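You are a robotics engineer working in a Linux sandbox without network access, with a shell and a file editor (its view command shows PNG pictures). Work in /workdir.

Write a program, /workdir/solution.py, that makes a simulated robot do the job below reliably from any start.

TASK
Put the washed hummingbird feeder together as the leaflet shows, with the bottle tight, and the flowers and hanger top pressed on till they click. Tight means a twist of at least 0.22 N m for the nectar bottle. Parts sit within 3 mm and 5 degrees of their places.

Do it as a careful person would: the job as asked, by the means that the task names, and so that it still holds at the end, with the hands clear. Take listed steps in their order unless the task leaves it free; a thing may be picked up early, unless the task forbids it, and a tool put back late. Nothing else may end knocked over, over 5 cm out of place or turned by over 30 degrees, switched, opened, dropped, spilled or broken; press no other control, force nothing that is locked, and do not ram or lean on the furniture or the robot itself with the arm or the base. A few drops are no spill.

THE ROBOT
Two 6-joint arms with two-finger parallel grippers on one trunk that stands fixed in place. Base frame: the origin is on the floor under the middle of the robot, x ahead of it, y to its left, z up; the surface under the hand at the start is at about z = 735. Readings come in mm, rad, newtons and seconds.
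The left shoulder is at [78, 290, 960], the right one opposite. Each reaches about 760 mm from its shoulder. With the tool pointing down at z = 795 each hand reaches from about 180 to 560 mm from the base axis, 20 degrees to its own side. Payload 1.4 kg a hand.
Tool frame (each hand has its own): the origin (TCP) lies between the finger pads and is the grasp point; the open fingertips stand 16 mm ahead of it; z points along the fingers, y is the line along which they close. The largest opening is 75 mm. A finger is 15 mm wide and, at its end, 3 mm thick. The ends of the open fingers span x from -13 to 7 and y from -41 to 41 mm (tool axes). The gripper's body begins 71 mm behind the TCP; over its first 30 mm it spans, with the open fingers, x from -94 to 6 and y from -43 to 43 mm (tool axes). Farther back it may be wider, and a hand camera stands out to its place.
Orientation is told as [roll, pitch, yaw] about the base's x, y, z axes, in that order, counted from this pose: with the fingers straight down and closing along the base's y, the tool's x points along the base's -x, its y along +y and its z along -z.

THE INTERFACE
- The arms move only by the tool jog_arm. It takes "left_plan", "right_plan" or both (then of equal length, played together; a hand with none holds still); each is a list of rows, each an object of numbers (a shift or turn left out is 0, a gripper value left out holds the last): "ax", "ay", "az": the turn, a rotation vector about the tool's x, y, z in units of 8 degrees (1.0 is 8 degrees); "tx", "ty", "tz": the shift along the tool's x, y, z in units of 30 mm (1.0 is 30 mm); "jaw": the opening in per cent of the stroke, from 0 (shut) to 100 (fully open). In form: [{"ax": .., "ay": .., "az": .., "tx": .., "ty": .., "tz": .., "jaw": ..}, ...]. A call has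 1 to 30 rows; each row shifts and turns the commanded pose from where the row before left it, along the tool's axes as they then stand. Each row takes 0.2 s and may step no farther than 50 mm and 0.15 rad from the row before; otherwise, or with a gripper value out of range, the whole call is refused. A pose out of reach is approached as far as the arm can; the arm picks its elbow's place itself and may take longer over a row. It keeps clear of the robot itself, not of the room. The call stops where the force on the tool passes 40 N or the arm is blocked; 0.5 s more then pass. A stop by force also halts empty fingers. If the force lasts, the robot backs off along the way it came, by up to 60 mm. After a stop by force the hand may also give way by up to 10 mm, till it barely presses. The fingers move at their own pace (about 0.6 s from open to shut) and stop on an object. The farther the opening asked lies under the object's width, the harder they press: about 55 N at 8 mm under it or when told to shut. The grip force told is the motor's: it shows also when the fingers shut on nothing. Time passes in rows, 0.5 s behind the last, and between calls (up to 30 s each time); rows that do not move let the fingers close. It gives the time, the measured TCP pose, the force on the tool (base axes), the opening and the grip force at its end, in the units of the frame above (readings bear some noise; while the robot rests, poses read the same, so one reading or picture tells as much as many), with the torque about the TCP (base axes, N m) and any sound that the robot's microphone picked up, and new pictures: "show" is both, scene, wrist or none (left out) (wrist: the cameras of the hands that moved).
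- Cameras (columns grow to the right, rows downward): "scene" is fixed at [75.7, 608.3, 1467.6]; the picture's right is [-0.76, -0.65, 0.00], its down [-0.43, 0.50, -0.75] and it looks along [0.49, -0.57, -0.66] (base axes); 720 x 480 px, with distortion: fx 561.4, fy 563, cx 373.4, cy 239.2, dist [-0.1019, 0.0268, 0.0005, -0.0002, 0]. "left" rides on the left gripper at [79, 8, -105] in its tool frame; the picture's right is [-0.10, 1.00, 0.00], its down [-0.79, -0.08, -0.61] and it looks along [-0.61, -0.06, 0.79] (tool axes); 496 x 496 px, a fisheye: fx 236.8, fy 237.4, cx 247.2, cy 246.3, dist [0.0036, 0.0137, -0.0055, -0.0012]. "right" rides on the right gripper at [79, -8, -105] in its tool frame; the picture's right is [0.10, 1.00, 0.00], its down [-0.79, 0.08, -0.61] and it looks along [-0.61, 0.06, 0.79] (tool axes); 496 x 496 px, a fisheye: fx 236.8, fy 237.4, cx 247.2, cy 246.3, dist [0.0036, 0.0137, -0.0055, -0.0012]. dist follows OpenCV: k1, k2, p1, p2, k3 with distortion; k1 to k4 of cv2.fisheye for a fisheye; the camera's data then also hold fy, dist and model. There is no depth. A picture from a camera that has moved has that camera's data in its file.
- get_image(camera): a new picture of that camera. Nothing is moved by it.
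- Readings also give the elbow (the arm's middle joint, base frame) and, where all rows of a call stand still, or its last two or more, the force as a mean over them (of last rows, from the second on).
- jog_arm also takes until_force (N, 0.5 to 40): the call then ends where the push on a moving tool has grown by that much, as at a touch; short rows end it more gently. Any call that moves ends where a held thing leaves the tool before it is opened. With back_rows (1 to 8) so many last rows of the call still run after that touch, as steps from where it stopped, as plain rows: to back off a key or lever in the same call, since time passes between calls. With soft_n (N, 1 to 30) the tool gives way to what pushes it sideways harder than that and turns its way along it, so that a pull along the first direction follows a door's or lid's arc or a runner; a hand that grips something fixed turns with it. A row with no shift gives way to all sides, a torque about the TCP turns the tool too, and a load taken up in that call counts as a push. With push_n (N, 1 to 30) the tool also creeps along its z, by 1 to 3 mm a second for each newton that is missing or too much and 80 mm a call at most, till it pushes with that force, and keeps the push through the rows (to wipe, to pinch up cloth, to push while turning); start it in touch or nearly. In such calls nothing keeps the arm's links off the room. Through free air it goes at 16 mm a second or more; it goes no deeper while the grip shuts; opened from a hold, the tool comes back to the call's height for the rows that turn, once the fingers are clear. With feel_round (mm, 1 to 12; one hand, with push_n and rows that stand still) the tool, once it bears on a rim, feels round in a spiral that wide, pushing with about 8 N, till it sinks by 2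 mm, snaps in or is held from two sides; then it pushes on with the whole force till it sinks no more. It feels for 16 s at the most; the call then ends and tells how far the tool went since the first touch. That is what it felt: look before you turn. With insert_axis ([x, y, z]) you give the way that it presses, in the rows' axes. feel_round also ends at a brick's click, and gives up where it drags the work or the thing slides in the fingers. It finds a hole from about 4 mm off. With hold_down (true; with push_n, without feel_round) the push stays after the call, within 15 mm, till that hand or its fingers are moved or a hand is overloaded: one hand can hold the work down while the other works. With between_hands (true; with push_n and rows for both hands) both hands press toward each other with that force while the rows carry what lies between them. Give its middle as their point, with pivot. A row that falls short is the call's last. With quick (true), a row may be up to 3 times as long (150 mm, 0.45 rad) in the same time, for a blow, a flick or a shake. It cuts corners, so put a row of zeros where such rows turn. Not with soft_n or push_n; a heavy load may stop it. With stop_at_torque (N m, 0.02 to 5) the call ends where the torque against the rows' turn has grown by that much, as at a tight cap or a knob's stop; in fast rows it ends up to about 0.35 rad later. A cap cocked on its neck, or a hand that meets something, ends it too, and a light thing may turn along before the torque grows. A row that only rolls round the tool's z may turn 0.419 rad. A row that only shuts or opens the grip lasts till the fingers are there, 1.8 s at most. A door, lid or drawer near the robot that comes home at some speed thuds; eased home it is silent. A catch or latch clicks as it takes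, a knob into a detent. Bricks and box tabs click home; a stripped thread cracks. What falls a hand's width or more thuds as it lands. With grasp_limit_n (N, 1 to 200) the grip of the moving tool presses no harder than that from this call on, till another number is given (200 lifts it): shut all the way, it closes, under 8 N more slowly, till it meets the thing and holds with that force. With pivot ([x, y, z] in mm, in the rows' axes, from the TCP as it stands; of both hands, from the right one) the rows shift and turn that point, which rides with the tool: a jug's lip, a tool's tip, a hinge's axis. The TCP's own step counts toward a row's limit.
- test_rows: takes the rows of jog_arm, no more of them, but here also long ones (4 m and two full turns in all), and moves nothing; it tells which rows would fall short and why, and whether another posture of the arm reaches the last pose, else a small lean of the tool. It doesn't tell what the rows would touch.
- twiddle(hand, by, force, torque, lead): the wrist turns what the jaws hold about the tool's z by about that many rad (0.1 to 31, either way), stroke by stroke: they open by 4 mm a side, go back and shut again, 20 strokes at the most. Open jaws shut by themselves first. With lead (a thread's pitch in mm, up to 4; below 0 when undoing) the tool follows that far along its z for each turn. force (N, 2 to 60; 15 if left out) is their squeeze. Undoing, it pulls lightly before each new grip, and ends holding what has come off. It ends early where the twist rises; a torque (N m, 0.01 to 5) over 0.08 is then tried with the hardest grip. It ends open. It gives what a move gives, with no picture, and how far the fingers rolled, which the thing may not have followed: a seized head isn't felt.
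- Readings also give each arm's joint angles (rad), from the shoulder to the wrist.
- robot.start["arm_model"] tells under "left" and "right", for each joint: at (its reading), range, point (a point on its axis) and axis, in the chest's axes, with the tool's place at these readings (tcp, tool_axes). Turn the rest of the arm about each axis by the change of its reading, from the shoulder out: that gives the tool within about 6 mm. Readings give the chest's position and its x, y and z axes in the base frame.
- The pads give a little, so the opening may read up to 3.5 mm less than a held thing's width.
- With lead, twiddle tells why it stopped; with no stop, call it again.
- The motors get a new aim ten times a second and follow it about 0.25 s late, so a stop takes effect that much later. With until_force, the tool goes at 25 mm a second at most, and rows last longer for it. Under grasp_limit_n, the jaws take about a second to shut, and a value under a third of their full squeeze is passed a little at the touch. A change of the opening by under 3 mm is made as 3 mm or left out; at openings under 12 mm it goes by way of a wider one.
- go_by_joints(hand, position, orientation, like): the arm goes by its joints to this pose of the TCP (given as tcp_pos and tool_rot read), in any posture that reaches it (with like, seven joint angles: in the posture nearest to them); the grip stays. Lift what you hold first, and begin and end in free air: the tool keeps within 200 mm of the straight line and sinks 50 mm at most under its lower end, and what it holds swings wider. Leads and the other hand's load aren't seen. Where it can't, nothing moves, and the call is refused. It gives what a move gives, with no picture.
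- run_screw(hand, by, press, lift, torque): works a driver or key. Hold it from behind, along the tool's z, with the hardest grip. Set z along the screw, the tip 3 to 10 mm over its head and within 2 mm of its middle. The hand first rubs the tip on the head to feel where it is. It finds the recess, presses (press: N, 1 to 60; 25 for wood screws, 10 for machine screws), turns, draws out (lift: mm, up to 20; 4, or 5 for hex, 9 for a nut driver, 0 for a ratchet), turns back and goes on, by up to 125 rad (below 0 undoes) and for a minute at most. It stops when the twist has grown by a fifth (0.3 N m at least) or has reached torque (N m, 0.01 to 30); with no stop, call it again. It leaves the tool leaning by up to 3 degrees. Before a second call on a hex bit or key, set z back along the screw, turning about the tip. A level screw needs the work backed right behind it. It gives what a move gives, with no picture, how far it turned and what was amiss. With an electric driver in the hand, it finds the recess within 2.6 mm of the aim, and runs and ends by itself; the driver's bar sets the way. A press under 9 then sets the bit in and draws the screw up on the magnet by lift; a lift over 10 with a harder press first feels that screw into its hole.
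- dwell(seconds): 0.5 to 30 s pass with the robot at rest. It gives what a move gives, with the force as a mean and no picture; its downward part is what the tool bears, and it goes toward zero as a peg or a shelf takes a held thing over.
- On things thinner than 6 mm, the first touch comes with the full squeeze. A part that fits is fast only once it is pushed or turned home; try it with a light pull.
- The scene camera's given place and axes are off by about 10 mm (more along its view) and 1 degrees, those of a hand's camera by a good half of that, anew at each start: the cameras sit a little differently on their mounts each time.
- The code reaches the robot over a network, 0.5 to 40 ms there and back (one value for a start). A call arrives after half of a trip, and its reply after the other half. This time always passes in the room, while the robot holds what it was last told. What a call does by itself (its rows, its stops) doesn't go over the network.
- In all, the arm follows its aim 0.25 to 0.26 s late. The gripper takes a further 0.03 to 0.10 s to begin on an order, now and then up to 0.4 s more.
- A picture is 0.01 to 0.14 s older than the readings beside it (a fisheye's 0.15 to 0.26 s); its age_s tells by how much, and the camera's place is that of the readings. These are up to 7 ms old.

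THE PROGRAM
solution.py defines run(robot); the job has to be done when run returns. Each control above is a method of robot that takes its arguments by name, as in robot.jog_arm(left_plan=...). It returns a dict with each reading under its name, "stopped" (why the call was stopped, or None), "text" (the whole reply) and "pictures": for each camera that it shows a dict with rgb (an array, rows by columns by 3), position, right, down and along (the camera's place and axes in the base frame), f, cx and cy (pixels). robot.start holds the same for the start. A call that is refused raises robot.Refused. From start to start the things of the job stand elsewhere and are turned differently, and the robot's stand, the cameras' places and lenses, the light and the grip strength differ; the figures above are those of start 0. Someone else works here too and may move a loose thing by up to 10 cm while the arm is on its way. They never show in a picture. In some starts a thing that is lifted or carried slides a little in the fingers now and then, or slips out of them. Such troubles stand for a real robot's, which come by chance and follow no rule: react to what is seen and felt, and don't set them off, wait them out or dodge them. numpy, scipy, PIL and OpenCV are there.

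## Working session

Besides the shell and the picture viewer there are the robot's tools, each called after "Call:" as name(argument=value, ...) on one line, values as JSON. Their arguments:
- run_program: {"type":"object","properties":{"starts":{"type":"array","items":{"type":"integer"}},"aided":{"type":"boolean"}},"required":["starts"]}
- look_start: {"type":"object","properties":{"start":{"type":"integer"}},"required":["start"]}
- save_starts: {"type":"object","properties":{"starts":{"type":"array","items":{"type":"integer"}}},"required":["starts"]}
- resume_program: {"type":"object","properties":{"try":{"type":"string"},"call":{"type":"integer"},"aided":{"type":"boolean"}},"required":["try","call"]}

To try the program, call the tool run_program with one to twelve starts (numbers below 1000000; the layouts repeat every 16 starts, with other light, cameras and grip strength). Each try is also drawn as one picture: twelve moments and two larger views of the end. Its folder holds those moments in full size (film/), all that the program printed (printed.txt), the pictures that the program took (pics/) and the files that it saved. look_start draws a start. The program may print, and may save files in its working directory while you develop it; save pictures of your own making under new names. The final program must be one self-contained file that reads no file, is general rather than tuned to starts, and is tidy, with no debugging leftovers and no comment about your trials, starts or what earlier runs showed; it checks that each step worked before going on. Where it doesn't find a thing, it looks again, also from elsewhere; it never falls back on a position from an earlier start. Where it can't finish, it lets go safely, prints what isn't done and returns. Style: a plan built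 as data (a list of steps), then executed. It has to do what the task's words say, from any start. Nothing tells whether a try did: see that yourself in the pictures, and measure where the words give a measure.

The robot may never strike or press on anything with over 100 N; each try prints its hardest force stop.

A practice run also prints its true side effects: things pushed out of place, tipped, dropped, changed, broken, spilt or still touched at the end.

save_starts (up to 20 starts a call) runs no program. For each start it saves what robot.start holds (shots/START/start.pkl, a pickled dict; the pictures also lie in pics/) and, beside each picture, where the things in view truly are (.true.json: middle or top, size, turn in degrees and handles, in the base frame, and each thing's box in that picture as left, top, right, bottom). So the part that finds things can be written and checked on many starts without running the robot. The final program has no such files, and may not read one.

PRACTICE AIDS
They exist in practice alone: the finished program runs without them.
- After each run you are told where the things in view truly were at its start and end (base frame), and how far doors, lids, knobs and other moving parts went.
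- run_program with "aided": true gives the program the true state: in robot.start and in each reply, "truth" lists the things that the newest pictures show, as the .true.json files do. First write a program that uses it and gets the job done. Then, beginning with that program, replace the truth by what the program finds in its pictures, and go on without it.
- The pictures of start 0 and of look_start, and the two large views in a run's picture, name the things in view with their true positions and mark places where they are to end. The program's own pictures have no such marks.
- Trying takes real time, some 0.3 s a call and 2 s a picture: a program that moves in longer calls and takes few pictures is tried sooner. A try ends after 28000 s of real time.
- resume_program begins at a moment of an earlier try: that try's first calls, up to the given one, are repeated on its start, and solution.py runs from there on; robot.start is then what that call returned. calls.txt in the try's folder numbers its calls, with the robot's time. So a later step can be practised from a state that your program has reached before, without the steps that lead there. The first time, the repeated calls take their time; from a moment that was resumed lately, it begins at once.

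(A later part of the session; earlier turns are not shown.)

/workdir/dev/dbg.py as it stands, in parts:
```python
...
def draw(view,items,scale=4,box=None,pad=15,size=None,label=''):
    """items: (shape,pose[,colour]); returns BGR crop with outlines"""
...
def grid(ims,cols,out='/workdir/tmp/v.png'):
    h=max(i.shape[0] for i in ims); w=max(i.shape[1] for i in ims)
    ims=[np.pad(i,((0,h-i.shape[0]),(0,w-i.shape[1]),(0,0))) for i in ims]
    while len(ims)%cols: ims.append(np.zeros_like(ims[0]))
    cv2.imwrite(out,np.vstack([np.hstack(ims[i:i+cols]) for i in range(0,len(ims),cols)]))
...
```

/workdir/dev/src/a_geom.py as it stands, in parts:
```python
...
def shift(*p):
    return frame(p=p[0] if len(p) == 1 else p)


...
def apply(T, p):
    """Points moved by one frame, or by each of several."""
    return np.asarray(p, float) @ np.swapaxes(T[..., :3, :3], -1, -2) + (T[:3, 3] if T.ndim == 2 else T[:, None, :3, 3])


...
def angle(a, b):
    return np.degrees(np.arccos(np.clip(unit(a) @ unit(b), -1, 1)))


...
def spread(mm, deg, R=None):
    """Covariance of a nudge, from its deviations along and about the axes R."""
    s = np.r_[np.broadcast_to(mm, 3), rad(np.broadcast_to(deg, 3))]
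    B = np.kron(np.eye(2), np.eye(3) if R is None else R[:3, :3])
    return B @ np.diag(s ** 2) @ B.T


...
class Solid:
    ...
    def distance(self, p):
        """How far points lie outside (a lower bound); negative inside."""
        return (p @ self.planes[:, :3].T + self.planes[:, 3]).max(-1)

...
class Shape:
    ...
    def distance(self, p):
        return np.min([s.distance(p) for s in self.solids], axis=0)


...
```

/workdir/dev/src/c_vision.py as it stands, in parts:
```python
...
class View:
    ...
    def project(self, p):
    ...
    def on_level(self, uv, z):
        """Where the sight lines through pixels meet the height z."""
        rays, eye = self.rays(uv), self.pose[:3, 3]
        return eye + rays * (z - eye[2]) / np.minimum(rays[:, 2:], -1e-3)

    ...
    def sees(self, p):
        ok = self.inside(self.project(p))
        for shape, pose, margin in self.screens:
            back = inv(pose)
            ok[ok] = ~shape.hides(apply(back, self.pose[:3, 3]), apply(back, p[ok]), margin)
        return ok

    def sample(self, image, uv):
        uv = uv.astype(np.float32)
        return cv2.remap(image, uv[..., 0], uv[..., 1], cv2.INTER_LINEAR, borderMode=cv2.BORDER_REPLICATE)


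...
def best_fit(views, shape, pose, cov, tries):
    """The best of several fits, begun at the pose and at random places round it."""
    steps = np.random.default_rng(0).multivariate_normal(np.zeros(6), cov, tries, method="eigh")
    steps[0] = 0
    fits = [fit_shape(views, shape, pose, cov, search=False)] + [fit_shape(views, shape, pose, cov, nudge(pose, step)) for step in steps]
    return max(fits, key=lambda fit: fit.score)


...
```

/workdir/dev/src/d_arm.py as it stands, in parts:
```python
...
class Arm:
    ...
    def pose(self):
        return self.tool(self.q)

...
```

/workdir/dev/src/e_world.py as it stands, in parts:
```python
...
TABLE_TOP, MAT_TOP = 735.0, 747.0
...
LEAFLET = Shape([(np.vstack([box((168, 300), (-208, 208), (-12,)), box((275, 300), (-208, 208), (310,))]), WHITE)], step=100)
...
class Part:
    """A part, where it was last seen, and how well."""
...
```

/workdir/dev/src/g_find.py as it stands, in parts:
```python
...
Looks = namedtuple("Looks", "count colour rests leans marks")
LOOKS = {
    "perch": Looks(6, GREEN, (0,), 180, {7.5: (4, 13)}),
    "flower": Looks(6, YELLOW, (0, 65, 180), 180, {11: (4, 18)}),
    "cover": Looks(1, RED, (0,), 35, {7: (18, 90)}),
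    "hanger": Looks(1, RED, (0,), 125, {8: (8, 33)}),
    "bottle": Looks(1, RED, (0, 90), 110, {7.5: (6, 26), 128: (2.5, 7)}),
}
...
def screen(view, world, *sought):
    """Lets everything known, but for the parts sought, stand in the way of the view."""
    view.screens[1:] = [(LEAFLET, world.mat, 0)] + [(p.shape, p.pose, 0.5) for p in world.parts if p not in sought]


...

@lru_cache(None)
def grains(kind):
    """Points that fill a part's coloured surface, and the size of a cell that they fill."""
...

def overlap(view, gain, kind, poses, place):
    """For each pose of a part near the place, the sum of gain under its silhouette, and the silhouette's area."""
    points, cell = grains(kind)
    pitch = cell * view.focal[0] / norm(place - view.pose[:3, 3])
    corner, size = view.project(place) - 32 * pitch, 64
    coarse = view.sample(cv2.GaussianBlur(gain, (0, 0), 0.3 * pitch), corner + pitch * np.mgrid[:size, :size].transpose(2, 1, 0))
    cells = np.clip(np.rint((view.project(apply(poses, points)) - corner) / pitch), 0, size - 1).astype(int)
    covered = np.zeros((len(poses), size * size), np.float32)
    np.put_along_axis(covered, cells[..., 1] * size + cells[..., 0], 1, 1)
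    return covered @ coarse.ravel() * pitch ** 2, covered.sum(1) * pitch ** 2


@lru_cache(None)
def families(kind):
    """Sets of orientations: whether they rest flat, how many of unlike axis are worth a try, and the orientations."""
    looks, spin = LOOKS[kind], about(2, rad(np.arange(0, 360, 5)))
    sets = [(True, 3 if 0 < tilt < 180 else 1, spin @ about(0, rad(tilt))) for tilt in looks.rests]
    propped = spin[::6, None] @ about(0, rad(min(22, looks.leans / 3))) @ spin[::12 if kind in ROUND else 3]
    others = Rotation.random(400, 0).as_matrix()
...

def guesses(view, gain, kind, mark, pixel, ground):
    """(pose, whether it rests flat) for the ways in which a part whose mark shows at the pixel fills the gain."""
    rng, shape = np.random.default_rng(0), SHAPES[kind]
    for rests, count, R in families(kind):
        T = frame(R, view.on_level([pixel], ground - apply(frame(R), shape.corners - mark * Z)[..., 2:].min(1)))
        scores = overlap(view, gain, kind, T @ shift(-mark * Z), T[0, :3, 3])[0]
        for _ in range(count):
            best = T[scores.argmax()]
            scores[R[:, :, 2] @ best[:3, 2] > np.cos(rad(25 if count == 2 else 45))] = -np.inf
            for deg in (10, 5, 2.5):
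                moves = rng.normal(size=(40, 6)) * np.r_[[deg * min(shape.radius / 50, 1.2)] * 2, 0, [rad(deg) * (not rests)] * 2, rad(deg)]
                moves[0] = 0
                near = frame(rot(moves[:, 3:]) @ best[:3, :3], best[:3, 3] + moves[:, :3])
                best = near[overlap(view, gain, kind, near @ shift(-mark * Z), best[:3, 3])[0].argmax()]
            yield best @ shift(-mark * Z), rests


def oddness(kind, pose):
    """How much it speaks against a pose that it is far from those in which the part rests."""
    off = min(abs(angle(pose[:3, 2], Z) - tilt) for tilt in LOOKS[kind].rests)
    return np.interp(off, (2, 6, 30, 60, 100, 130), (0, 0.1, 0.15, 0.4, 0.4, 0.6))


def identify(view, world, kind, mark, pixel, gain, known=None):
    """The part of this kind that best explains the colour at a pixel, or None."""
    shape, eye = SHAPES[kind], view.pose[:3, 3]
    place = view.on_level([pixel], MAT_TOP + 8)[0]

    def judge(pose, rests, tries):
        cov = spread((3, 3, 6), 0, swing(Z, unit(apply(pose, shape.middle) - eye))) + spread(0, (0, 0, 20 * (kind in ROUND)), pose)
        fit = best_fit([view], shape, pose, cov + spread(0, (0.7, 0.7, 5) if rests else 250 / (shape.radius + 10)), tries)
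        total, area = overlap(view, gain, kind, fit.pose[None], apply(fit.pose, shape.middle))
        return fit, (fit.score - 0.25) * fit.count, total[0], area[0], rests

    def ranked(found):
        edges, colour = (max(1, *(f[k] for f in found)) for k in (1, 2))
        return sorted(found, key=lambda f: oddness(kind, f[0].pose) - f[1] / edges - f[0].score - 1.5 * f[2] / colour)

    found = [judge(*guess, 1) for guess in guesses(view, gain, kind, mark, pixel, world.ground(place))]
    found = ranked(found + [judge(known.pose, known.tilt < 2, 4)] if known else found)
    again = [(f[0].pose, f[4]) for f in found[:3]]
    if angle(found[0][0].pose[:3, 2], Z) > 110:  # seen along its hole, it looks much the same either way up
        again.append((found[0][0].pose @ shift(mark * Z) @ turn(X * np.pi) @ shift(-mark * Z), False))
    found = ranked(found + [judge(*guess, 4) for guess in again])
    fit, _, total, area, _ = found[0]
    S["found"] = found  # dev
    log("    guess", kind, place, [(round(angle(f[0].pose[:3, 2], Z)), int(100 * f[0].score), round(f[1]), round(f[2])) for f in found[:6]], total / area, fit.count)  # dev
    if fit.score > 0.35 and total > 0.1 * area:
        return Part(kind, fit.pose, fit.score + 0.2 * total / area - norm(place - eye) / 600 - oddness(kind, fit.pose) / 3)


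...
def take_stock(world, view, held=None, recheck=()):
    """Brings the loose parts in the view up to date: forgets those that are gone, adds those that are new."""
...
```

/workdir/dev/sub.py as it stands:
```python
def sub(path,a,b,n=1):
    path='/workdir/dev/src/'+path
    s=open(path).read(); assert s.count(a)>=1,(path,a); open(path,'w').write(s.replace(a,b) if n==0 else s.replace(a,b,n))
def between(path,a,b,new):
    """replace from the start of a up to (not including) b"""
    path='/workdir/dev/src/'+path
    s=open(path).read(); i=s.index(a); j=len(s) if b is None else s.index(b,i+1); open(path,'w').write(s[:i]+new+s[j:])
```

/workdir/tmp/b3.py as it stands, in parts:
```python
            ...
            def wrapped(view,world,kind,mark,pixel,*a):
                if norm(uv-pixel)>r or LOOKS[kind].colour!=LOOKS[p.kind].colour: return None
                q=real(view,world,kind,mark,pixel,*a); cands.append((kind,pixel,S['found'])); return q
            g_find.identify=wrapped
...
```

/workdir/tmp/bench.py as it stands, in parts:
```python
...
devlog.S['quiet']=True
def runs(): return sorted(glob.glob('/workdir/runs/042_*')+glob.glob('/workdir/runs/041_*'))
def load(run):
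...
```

View /workdir/tmp/v.png

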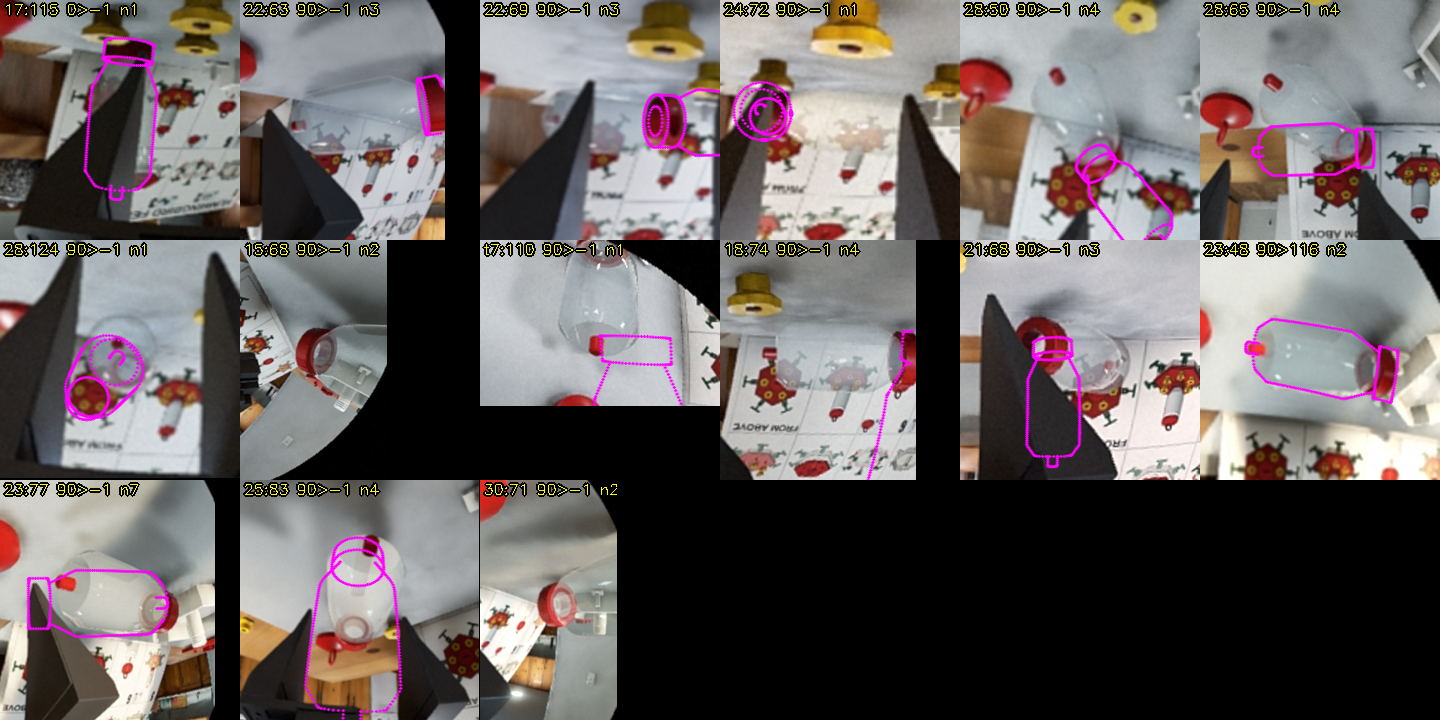

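```bash
cd /workdir; export OMP_NUM_THREADS=1 OPENBLAS_NUM_THREADS=1; python - <<'E'
import sys; sys.path.insert(0,'dev')
from sub import *
sub('g_find.py','''def guesses(view, gain, kind, mark, pixel, ground):
    """(pose, whether it rests flat) for the ways in which a part whose mark shows at the pixel fills the gain."""
    rng, shape = np.random.default_rng(0), SHAPES[kind]
''','''def guesses(view, world, gain, kind, mark, pixel):
    """(pose, whether it rests flat) for the ways in which a part whose mark shows at the pixel fills the gain."""
    rng, shape = np.random.default_rng(0), SHAPES[kind]
    ground = world.ground(view.on_level([pixel], MAT_TOP + 8)[0])
''')
sub('g_find.py','''        scores = overlap(view, gain, kind, T @ shift(-mark * Z), T[0, :3, 3])[0]
        for _ in range(count):
            best = T[scores.argmax()]
''','''        scores = overlap(view, gain, kind, T @ shift(-mark * Z), T[0, :3, 3])[0]
        scores[LEAFLET.distance(apply(inv(world.mat) @ T @ shift(-mark * Z), shape.corners[::5])).min(1) < -12] = -np.inf
        for _ in range(count):
            if scores.max() == -np.inf:
                break
            best = T[scores.argmax()]
''')
sub('g_find.py','''guesses(view, gain, kind, mark, pixel, world.ground(place))]
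    found = ranked(found + [judge(known.pose, known.tilt < 2, 4)] if known else found)
''','''guesses(view, world, gain, kind, mark, pixel)]
    found += [judge(known.pose, known.tilt < 2, 4)] if known else []
    if not found:
        return None
    found = ranked(found)
''')
sub('g_find.py','''    found = ranked(found + [judge(*guess, 4) for guess in again])
''','''    found = ranked(found + [judge(*guess, 4) for guess in again])
''')
E
sed -i "s/q=real(view,world,kind,mark,pixel,\*a); cands.append((kind,pixel,S\['found'\])); return q/S['found']=None; q=real(view,world,kind,mark,pixel,*a); cands.extend([(kind,pixel,S['found'])] if S['found'] else []); return q/" tmp/b3.py
(python tmp/b3.py 0 c bottle >/dev/null & python tmp/b3.py 1 c bottle > /dev/null; wait); python tmp/b2.py c bottle 0 500
```

```text
perch  | n   0 miss   0 wrong   0 (part hid  0) false  0 | n   0 miss   0 wrong   0 (part hid  0) false  0 | n   0 miss   0 wrong   0 (part hid  0) false  0 
flower | n   0 miss   0 wrong   0 (part hid  0) false  0 | n   0 miss   0 wrong   0 (part hid  0) false  0 | n   0 miss   0 wrong   0 (part hid  0) false  0 
cover  | n   0 miss   0 wrong   0 (part hid  0) false  0 | n   0 miss   0 wrong   0 (part hid  0) false  0 | n   0 miss   0 wrong   0 (part hid  0) false  0 
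hanger | n   0 miss   0 wrong   0 (part hid  0) false  0 | n   0 miss   0 wrong   0 (part hid  0) false  0 | n   0 miss   0 wrong   0 (part hid  0) false  0 
bottle | n  17 miss   6 wrong   0 (part hid  0) false  3 | n  13 miss   4 wrong   0 (part hid  0) false  2 | n  14 miss   3 wrong   1 (part hid  0) false  1 
time 2.2140584642236885
042_start17 115 bottle [ 661. -133.  814.] d 304 vis 0.6 true 0 got -1 0 -9
042_start22 63 bottle [ 647. -138.  774.] d 208 vis 1.0 true 90 got -1 0 -9
042_start22 69 bottle [ 647. -138.  774.] d 350 vis 1.0 true 90 got -1 0 -9
042_start24 72 bottle [640. -63. 774.] d 388 vis 0.7 true 90 got -1 0 -9
042_start28 65 bottle [702. -77. 774.] d 225 vis 1.0 true 90 got -1 0 -9
042_start28 124 bottle [702. -77. 774.] d 379 vis 1.0 true 90 got -1 0 -9
041_start15 68 bottle [ 620. -155.  774.] d 163 vis 1.0 true 90 got -1 0 -9
041_start15 82 bottle [ 620. -155.  774.] d 216 vis 1.0 true 90 got -1 0 -9
/041_start7 110 bottle [ 602. -212.  775.] d 272 vis 1.0 true 90 got -1 0 -9
042_start18 74 bottle [644. -92. 774.] d 293 vis 0.9 true 90 got -1 0 -9
042_start23 48 bottle [ 628. -181.  774.] d 364 vis 1.0 true 90 got 116 0 -0.31
042_start23 77 bottle [ 628. -181.  774.] d 198 vis 1.0 true 90 got -1 0 -9
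042_start25 83 bottle [ 628. -196.  774.] d 174 vis 1.0 true 90 got -1 0 -9
042_start30 71 bottle [582. -84. 774.] d 173 vis 1.0 true 90 got -1 0 -9
042_start22 63 bottle [546. -83. 775.] d 208 FALSE got 90 0 0.4
042_start22 69 bottle [584. -54. 769.] d 350 FALSE got 96 0 -0.25
042_start28 65 bottle [735.  12. 787.] d 225 FALSE got 86 0 -0.1
041_start15 82 bottle [ 712. -105.  774.] d 216 FALSE got 89 0 0.1
042_start18 74 bottle [699. 119. 765.] d 293 FALSE got 86 0 -0.39
042_start23 77 bottle [604. -34. 795.] d 198 FALSE got 63 0 -0.18
```

```bash
cd /workdir; export OMP_NUM_THREADS=1 OPENBLAS_NUM_THREADS=1; cat > tmp/b6.py <<'E'
import sys; sys.path.insert(0,'/workdir/tmp')
from bench import *
import g_find
real=g_find.identify; S=devlog.S; ims=[]
for a in sys.argv[1:]:
    run,cc=a.split(':')
    for c,w,v,T in load('/workdir/runs/'+run):
        if c!=int(cc): continue
        p=[t for t in T if t.kind=='bottle'][0]
        w.parts=[w.dish]+[o for o in T if o is not p and o.true_tilt in(0,180,90)]; w.forget=lambda part:None
        for o in T: o.merit=9
        calls=[]
        def wrapped(view,world,kind,mark,pixel,gain,*a):
            if LOOKS[kind].colour!=RED: return None
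            S['found']=None; q=real(view,world,kind,mark,pixel,gain,*a); calls.append((kind,mark,pixel,gain,S['found'],q)); return q
        g_find.identify=wrapped; take_stock(w,v)
        uv=v.project(p.middle); h=SHAPES['bottle'].radius*237/norm(p.middle-v.pose[:3,3])*1.4; box=np.clip(np.r_[uv-h,uv+h],0,495).astype(int)
        screen(v,w,p); f=best_fit([v],p.shape,p.pose,spread(3,2),4); t=overlap(v,calls[0][3],'bottle',f.pose[None],p.middle)
        print(a,'true fit',round(f.score,2),f.count,t,'nut px',v.project(apply(p.pose,7.5*Z)),'pin px',v.project(apply(p.pose,128*Z)))
        for kind,mark,pixel,gain,F,q in calls:
            print('   ',kind,mark,pixel,q and round(q.merit,2),F and [(round(angle(f[0].pose[:3,2],Z)),int(100*f[0].score),round(f[1]),round(f[2]),round(norm(gap(f[0].pose,p.pose)[:3]))) for f in F[:5]])
        ims.append(dbg.draw(v,[(p.shape,f.pose)],box=box,size=(330,330),label=a))
        g=calls[0][3][box[1]:box[3],box[0]:box[2]]; ims.append(cv2.resize(np.uint8(127+127*g)[...,None].repeat(3,2),(330,330)))
dbg.grid(ims,4)
E
python tmp/b6.py 042_start23:77 042_start25:83 042_start28:65 042_start23:48 042_start22:63 042_start30:71
```

```text
042_start23:77 true fit 0.57 285 (array([-486.8]), array([1972.4])) nut px [433.1 255. ] pin px [336.8 225.5]
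    bottle 7.5 (np.int64(337), np.int64(224)) None [(57, 21, -6, -262, 126), (91, 9, -22, -273, 121), (88, 11, -17, -287, 124), (89, 24, -1, -307, 138), (52, 18, -9, -304, 128)]
    bottle 128 (np.int64(337), np.int64(224)) None [(100, 21, -3, -75, 127), (100, 21, -3, -79, 128), (90, 15, -13, -94, 130), (90, 12, -16, -129, 133), (53, 0, 0, -218, 386)]
    hanger 8 (np.int64(447), np.int64(262)) None [(29, 30, 7, 207, 59), (28, 28, 5, 253, 70), (28, 28, 5, 250, 71), (1, 29, 5, 155, 110), (0, 30, 5, 140, 107)]
    bottle 7.5 (np.int64(447), np.int64(262)) None [(34, 29, 10, 211, 48), (74, 32, 8, 181, 33), (34, 28, 9, 172, 48), (46, 27, 3, 258, 33), (46, 25, 1, 283, 36)]
    bottle 7.5 (np.int64(450), np.int64(246)) None [(1, 33, 12, 18, 93), (57, 23, -2, 344, 30), (29, 25, 0, 294, 53), (55, 22, -3, 362, 27), (0, 29, 7, 58, 79)]
    bottle 7.5 (np.int64(433), np.int64(270)) -0.18 [(63, 37, 14, 371, 45), (64, 35, 13, 337, 43), (1, 29, 8, 130, 105), (1, 27, 4, 156, 104), (44, 27, 4, 207, 31)]
    bottle 128 (np.int64(433), np.int64(270)) None [(103, 21, -5, -22, 194), (100, 23, -2, -24, 200), (90, 16, -10, -28, 131), (91, 32, 7, -32, 122), (91, 34, 9, -33, 121)]
042_start25:83 true fit 0.45 270 (array([-784.1]), array([2259.8])) nut px [247.4 246.4] pin px [264.5 142.7]
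    bottle 7.5 (np.int64(266), np.int64(141)) None [(56, 10, -27, -1314, 124), (53, 12, -24, -1359, 121), (56, 9, -27, -1424, 127), (54, 11, -26, -1437, 123), (91, 9, -34, -2004, 123)]
    bottle 128 (np.int64(266), np.int64(141)) None [(60, 0, 0, -250, 312), (60, 0, 0, -250, 312), (90, 10, -18, -368, 228), (90, 8, -20, -428, 235), (81, 13, -12, -451, 234)]
    bottle 7.5 (np.int64(255), np.int64(260)) None [(28, 33, 12, 73, 41), (30, 31, 9, 82, 41), (0, 26, 3, 46, 63), (0, 27, 4, 34, 66), (47, 15, -14, -23, 43)]
    bottle 128 (np.int64(239), np.int64(22)) None [(120, 1, -5, -166, 293), (120, 1, -5, -168, 293), (91, 18, -2, -177, 301), (91, 20, -1, -179, 301), (90, 3, -10, -215, 299)]
    bottle 128 (np.int64(261), np.int64(244)) None [(90, 24, 0, 653, 173), (99, 23, -1, 875, 167), (90, 21, -2, 714, 171), (57, 0, 0, -378, 309), (98, 18, -5, 896, 168)]
042_start28:65 true fit 0.39 246 (array([91.4]), array([1398.3])) nut px [298.6 212.8] pin px [225.7 151.3]
    hanger 8 (np.int64(311), np.int64(211)) None None
    bottle 7.5 (np.int64(311), np.int64(211)) -0.1 [(86, 36, 24, 247, 21), (90, 42, 48, 13, 2), (89, 43, 53, -7, 2), (125, 21, -8, 295, 42), (122, 22, -4, 261, 43)]
    bottle 7.5 (np.int64(225), np.int64(152)) None [(64, 19, -12, -350, 128), (65, 22, -5, -430, 132), (50, 23, -4, -517, 126), (48, 26, 4, -522, 130), (90, 14, -29, -540, 127)]
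    bottle 128 (np.int64(225), np.int64(152)) None [(89, 26, 2, -117, 27), (107, 21, -8, 950, 38), (89, 22, -6, -97, 21), (103, 21, -10, 944, 38), (78, 11, -10, -430, 284)]
042_start23:48 true fit 0.51 221 (array([114.]), array([638.9])) nut px [450.9 167.4] pin px [383.3 154.7]
    hanger 8 (np.int64(457), np.int64(172)) None [(47, 30, 10, 197, 27), (42, 31, 11, 172, 27), (65, 28, 6, 182, 7), (65, 28, 6, 181, 7), (31, 29, 8, 116, 34)]
    bottle 7.5 (np.int64(457), np.int64(172)) -0.31 [(116, 37, 29, 225, 27), (91, 37, 25, 123, 25), (59, 34, 15, 201, 7), (90, 37, 24, 123, 24), (59, 34, 15, 193, 12)]
042_start22:63 true fit 0.43 144 (array([638.3]), array([1685.5])) nut px [479.8 216. ] pin px [346.1 235.4]
    hanger 8 (np.int64(481), np.int64(193)) -0.06 [(42, 35, 6, 495, 14), (41, 33, 6, 447, 14), (125, 35, 5, 427, 19), (119, 30, 7, 267, 29), (127, 32, 4, 392, 20)]
    bottle 7.5 (np.int64(481), np.int64(193)) 0.4 [(90, 65, 35, 885, 13), (89, 62, 32, 926, 14), (90, 65, 35, 869, 13), (91, 49, 54, 677, 5), (91, 48, 53, 680, 5)]
    bottle 128 (np.int64(346), np.int64(231)) None [(91, 28, 5, -140, 34), (91, 30, 7, -143, 29), (0, 0, 0, -271, 326), (0, 0, 0, -271, 326), (50, 0, 0, -312, 326)]
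042_start30:71 true fit 0.51 182 (array([1710.7]), array([2287.7])) nut px [421.6 233.3] pin px [557.3 212.9]
    cover 7 (np.int64(423), np.int64(231)) None [(12, 23, -3, -115, 25), (15, 22, -5, -352, 22), (1, 13, -15, 272, 154), (0, 10, -18, 186, 155)]
    hanger 8 (np.int64(423), np.int64(231)) 0.11 [(95, 63, 40, 1916, 51), (96, 57, 36, 1901, 49), (105, 50, 31, 1934, 46), (106, 48, 27, 1938, 43), (51, 37, 23, 1743, 54)]
    hanger 8 (np.int64(268), np.int64(176)) None [(18, 30, 3, 552, 139), (1, 28, 2, 661, 137), (34, 29, 3, 309, 145), (0, 23, -1, 611, 136), (33, 27, 2, 247, 149)]
    bottle 7.5 (np.int64(268), np.int64(176)) None [(1, 34, 7, 629, 136), (1, 31, 5, 764, 137), (16, 26, 1, 588, 144), (15, 19, -4, 582, 142), (87, 17, -8, 386, 169)]
    bottle 128 (np.int64(315), np.int64(230)) None [(31, 0, 0, -6, 703), (31, 0, 0, -6, 703), (0, 0, 0, -11, 717), (0, 0, 0, -11, 717), (60, 0, 0, -25, 758)]
```

View /workdir/tmp/v.png

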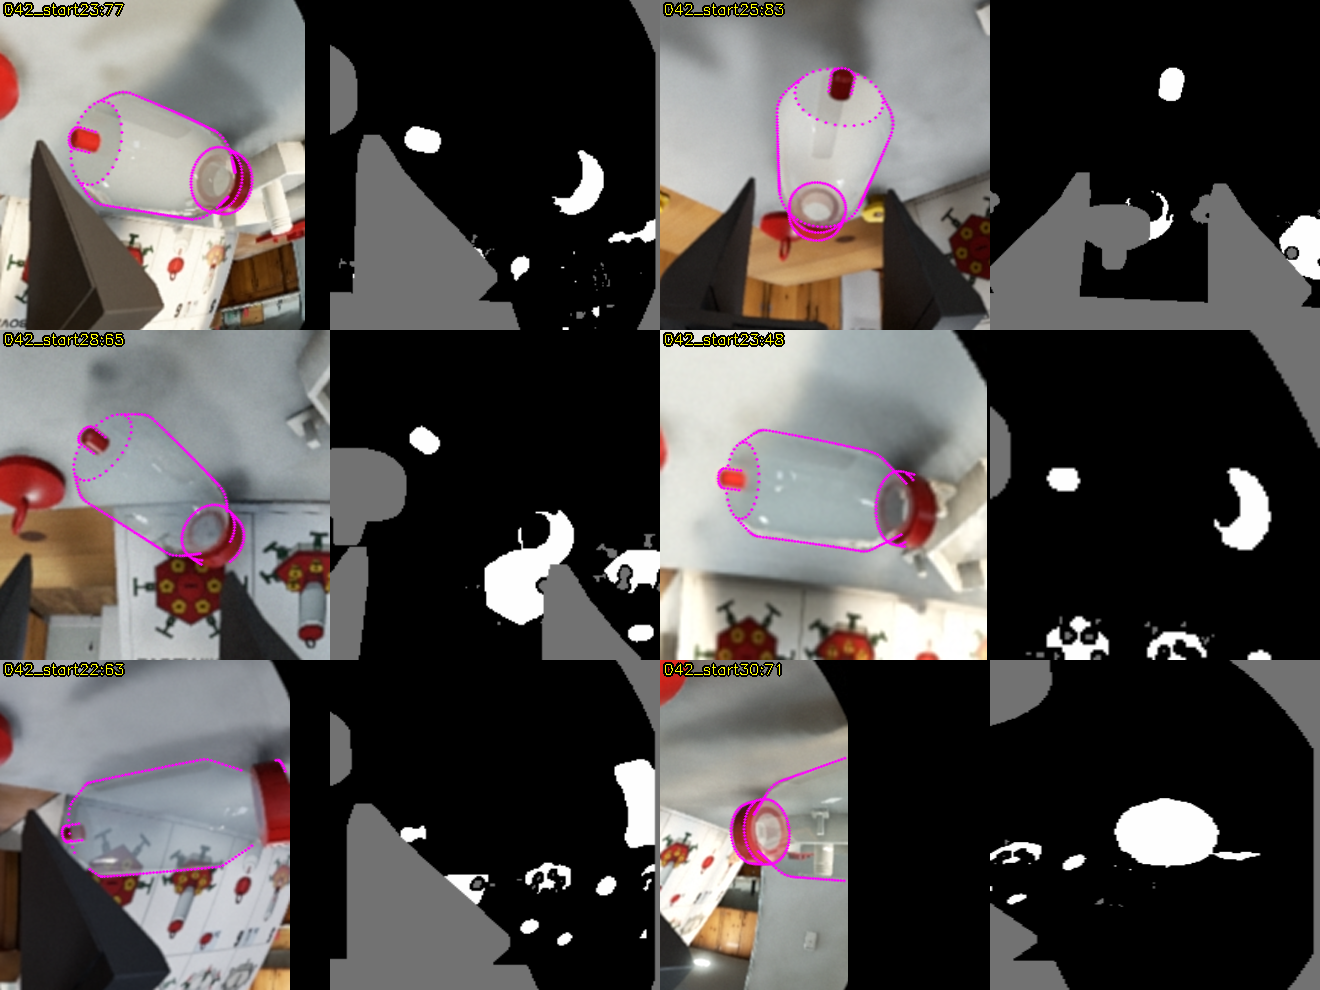

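```bash
cd /workdir; export OMP_NUM_THREADS=1 OPENBLAS_NUM_THREADS=1; python - <<'E'
import sys; sys.path.insert(0,'dev')
from sub import *
between('g_find.py','def overlap(','@lru_cache(None)\ndef families','''def veiled(eyes, p):
    """Which points of the bottle each eye sees through its milky body."""
    t = (np.array([40, 75, 112])[:, None, None] - p[:, 2]) / (eyes[..., 2] - p[:, 2] + 1e-9)
    return ((t > 0) & (norm(p[:, :2] + t[..., None] * (eyes - p)[..., :2], axis=-1) < 28)).any(0)


def overlap(view, gain, kind, poses, place):
    """For each pose of a part near the place, the sum of gain under its silhouette, and the silhouette's area."""
    points, cell = grains(kind)
    pitch = cell * view.focal[0] / norm(place - view.pose[:3, 3])
    corner, size = view.project(place) - 32 * pitch, 64
    coarse = view.sample(cv2.GaussianBlur(gain, (0, 0), 0.3 * pitch), corner + pitch * np.mgrid[:size, :size].transpose(2, 1, 0))
    cells = np.clip(np.rint((view.project(apply(poses, points)) - corner) / pitch), 0, size - 1).astype(int) @ (1, size)
    covered, plain = np.zeros((2, len(poses), size * size), np.float32)
    np.put_along_axis(covered, cells, 1, 1)
    np.put_along_axis(plain, cells * ~veiled(apply(inv(poses), view.pose[None, :3, 3]), points) if kind == "bottle" else cells, 1, 1)
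    return (covered @ coarse.clip(min=0).ravel() + plain @ coarse.clip(max=0).ravel()) * pitch ** 2, plain.sum(1) * pitch ** 2


''')
sub('g_find.py','''        return Part(kind, fit.pose, fit.score + 0.2 * total / area - norm(place - eye) / 600 - oddness(kind, fit.pose) / 3)''',
'''        doubt = norm(place - eye) / 600 + oddness(kind, fit.pose) / 3 + 0.5 * np.mean(~view.sees(apply(fit.pose, shape.corners)))
        return Part(kind, fit.pose, fit.score + 0.2 * min(total / area, 1) - doubt)''')
sub('g_find.py','''"bottle": Looks(1, RED, (0, 90), 110, {7.5: (6, 26), 128: (2.5, 7)})''','''"bottle": Looks(1, RED, (0, 90), 105, {7.5: (5, 30), 128: (2.5, 9)})''')
E
(python tmp/b3.py 0 c bottle >/dev/null & python tmp/b3.py 1 c bottle > /dev/null; wait); python tmp/b2.py c bottle 0 500 | tail -n +5
```

```text
bottle | n  17 miss   6 wrong   0 (part hid  0) false  1 | n  13 miss   4 wrong   0 (part hid  0) false  1 | n  14 miss   3 wrong   2 (part hid  0) false  2 
time 2.559013106606223
042_start17 115 bottle [ 661. -133.  814.] d 304 vis 0.6 true 0 got -1 0 -9
042_start22 63 bottle [ 647. -138.  774.] d 208 vis 1.0 true 90 got -1 0 -9
042_start22 69 bottle [ 647. -138.  774.] d 350 vis 1.0 true 90 got -1 0 -9
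042_start26 88 bottle [587.  17. 774.] d 347 vis 1.0 true 90 got 64 0 -0.24
041_start15 73 bottle [ 620. -155.  774.] d 168 vis 1.0 true 90 got -1 0 -9
041_start15 82 bottle [ 620. -155.  774.] d 216 vis 1.0 true 90 got -1 0 -9
/041_start7 45 bottle [ 602. -212.  774.] d 368 vis 1.0 true 90 got 58 0 -0.26
/041_start7 110 bottle [ 602. -212.  775.] d 272 vis 1.0 true 90 got -1 0 -9
042_start18 71 bottle [644. -92. 774.] d 411 vis 1.0 true 90 got -1 0 -9
042_start18 74 bottle [644. -92. 774.] d 293 vis 0.9 true 90 got -1 0 -9
042_start21 68 bottle [ 696. -160.  774.] d 310 vis 0.8 true 90 got -1 0 -9
042_start23 74 bottle [ 628. -181.  774.] d 357 vis 1.0 true 90 got -1 0 -9
042_start25 80 bottle [ 628. -196.  774.] d 104 vis 1.0 true 90 got -1 0 -9
042_start30 68 bottle [582. -84. 774.] d 153 vis 0.9 true 90 got -1 0 -9
042_start30 71 bottle [582. -84. 774.] d 173 vis 1.0 true 90 got -1 0 -9
042_start22 63 bottle [546. -82. 775.] d 208 FALSE got 90 0 0.07
042_start18 71 bottle [577.   2. 775.] d 411 FALSE got 90 0 -0.41
042_start18 74 bottle [557. -75. 783.] d 293 FALSE got 89 0 -0.15
042_start23 74 bottle [619. -67. 778.] d 357 FALSE got 86 0 -0.42
```

```bash
cd /workdir; export OMP_NUM_THREADS=1 OPENBLAS_NUM_THREADS=1; python - <<'E'
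import sys; sys.path.insert(0,'dev')
from sub import *
between('g_find.py','    covered, plain = np.zeros((2','@lru_cache(None)\ndef families','''    covered = np.zeros((len(poses), size * size), np.float32)
    np.put_along_axis(covered, cells, 1, 1)
    if kind == "bottle":  # what lies behind its body cannot speak against it, and the small pin tells much
        plain = ~veiled(apply(inv(poses), view.pose[None, :3, 3]), points)
        np.put_along_axis(covered, cells * (~plain & (coarse.ravel()[cells] < 0)), 0, 1)
        pin = (cv2.dilate(coarse, None) + coarse).ravel()[cells[:, points[:, 2] > 120]].mean(1)
        return (covered @ coarse.ravel() + 7 * pin) * pitch ** 2, (covered.sum(1) + 14) * pitch ** 2
    return covered @ coarse.ravel() * pitch ** 2, covered.sum(1) * pitch ** 2


''')
E
python - <<'E'
import sys; sys.path[:0]=['/workdir/dev/src','/workdir/dev']
from k_job import *
p,c=grains('bottle'); print(len(p),c,p[p[:,2]>120])
E
(python tmp/b3.py 0 c bottle >/dev/null & python tmp/b3.py 1 c bottle > /dev/null; wait); python tmp/b2.py c bottle 0 500 | tail -n +5; python - <<'E'
import pickle,sys,numpy as np; sys.path[:0]=['/workdir/dev/src','/workdir/dev']
R=sum((pickle.load(open(f'/workdir/tmp/b1_c_{k}.pkl','rb')) for k in (0,1)),[])
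print(sorted((round(r['d']),round(r['merit'],2),round(float(np.linalg.norm(r['err'])))) for r in R if r.get('hit')))
E
```

```text
185 6.3798818611306185 [[  0.    0.  124.3]
 [  0.    0.  129.1]]
bottle | n  17 miss   7 wrong   0 (part hid  0) false  2 | n  13 miss   3 wrong   0 (part hid  0) false  1 | n  14 miss   4 wrong   0 (part hid  0) false  2 
time 2.596641177480871
/041_start4 98 bottle [ 707. -121.  774.] d 129 vis 1.0 true 90 got -1 0 -9
042_start17 115 bottle [ 661. -133.  814.] d 304 vis 0.6 true 0 got -1 0 -9
042_start22 63 bottle [ 647. -138.  774.] d 208 vis 1.0 true 90 got -1 0 -9
042_start22 69 bottle [ 647. -138.  774.] d 350 vis 1.0 true 90 got -1 0 -9
042_start24 72 bottle [640. -63. 774.] d 388 vis 0.7 true 90 got -1 0 -9
042_start28 124 bottle [702. -77. 774.] d 379 vis 1.0 true 90 got -1 0 -9
041_start15 73 bottle [ 620. -155.  774.] d 168 vis 1.0 true 90 got -1 0 -9
041_start15 82 bottle [ 620. -155.  774.] d 216 vis 1.0 true 90 got -1 0 -9
042_start18 74 bottle [644. -92. 774.] d 293 vis 0.9 true 90 got -1 0 -9
042_start21 68 bottle [ 696. -160.  774.] d 310 vis 0.8 true 90 got -1 0 -9
042_start23 74 bottle [ 628. -181.  774.] d 357 vis 1.0 true 90 got -1 0 -9
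042_start25 80 bottle [ 628. -196.  774.] d 104 vis 1.0 true 90 got -1 0 -9
042_start30 68 bottle [582. -84. 774.] d 153 vis 0.9 true 90 got -1 0 -9
042_start30 71 bottle [582. -84. 774.] d 173 vis 1.0 true 90 got -1 0 -9
042_start22 63 bottle [540. -85. 778.] d 208 FALSE got 83 0 -0.04
042_start22 69 bottle [655. -65. 765.] d 350 FALSE got 90 0 -0.31
042_start24 72 bottle [ 654. -127.  777.] d 388 FALSE got 79 0 -0.65
041_start15 82 bottle [682. -82. 768.] d 216 FALSE got 96 0 -0.09
042_start18 74 bottle [573. -60. 783.] d 293 FALSE got 92 0 -0.24
[(117, np.float64(0.13), 4), (142, np.float64(0.49), 2), (149, np.float64(0.45), 4), (160, np.float64(0.2), 2), (162, np.float64(0.34), 2), (163, np.float64(0.02), 9), (163, np.float64(0.26), 2), (174, np.float64(0.33), 2), (175, np.float64(0.34), 2), (198, np.float64(0.41), 4), (225, np.float64(0.22), 8), (242, np.float64(-0.09), 2), (247, np.float64(0.1), 2), (272, np.float64(-0.01), 1), (274, np.float64(0.08), 2), (286, np.float64(-0.25), 9), (299, np.float64(0.17), 3), (302, np.float64(0.15), 3), (303, np.float64(0.13), 2), (309, np.float64(-0.02), 8), (339, np.float64(-0.54), 52), (347, np.float64(-0.32), 4), (364, np.float64(-0.09), 4), (367, np.float64(-0.19), 7), (368, np.float64(-0.09), 4), (370, np.float64(-0.13), 4), (393, np.float64(0.06), 4), (400, np.float64(-0.05), 10), (408, np.float64(0.03), 10), (411, np.float64(-0.27), 16)]
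```

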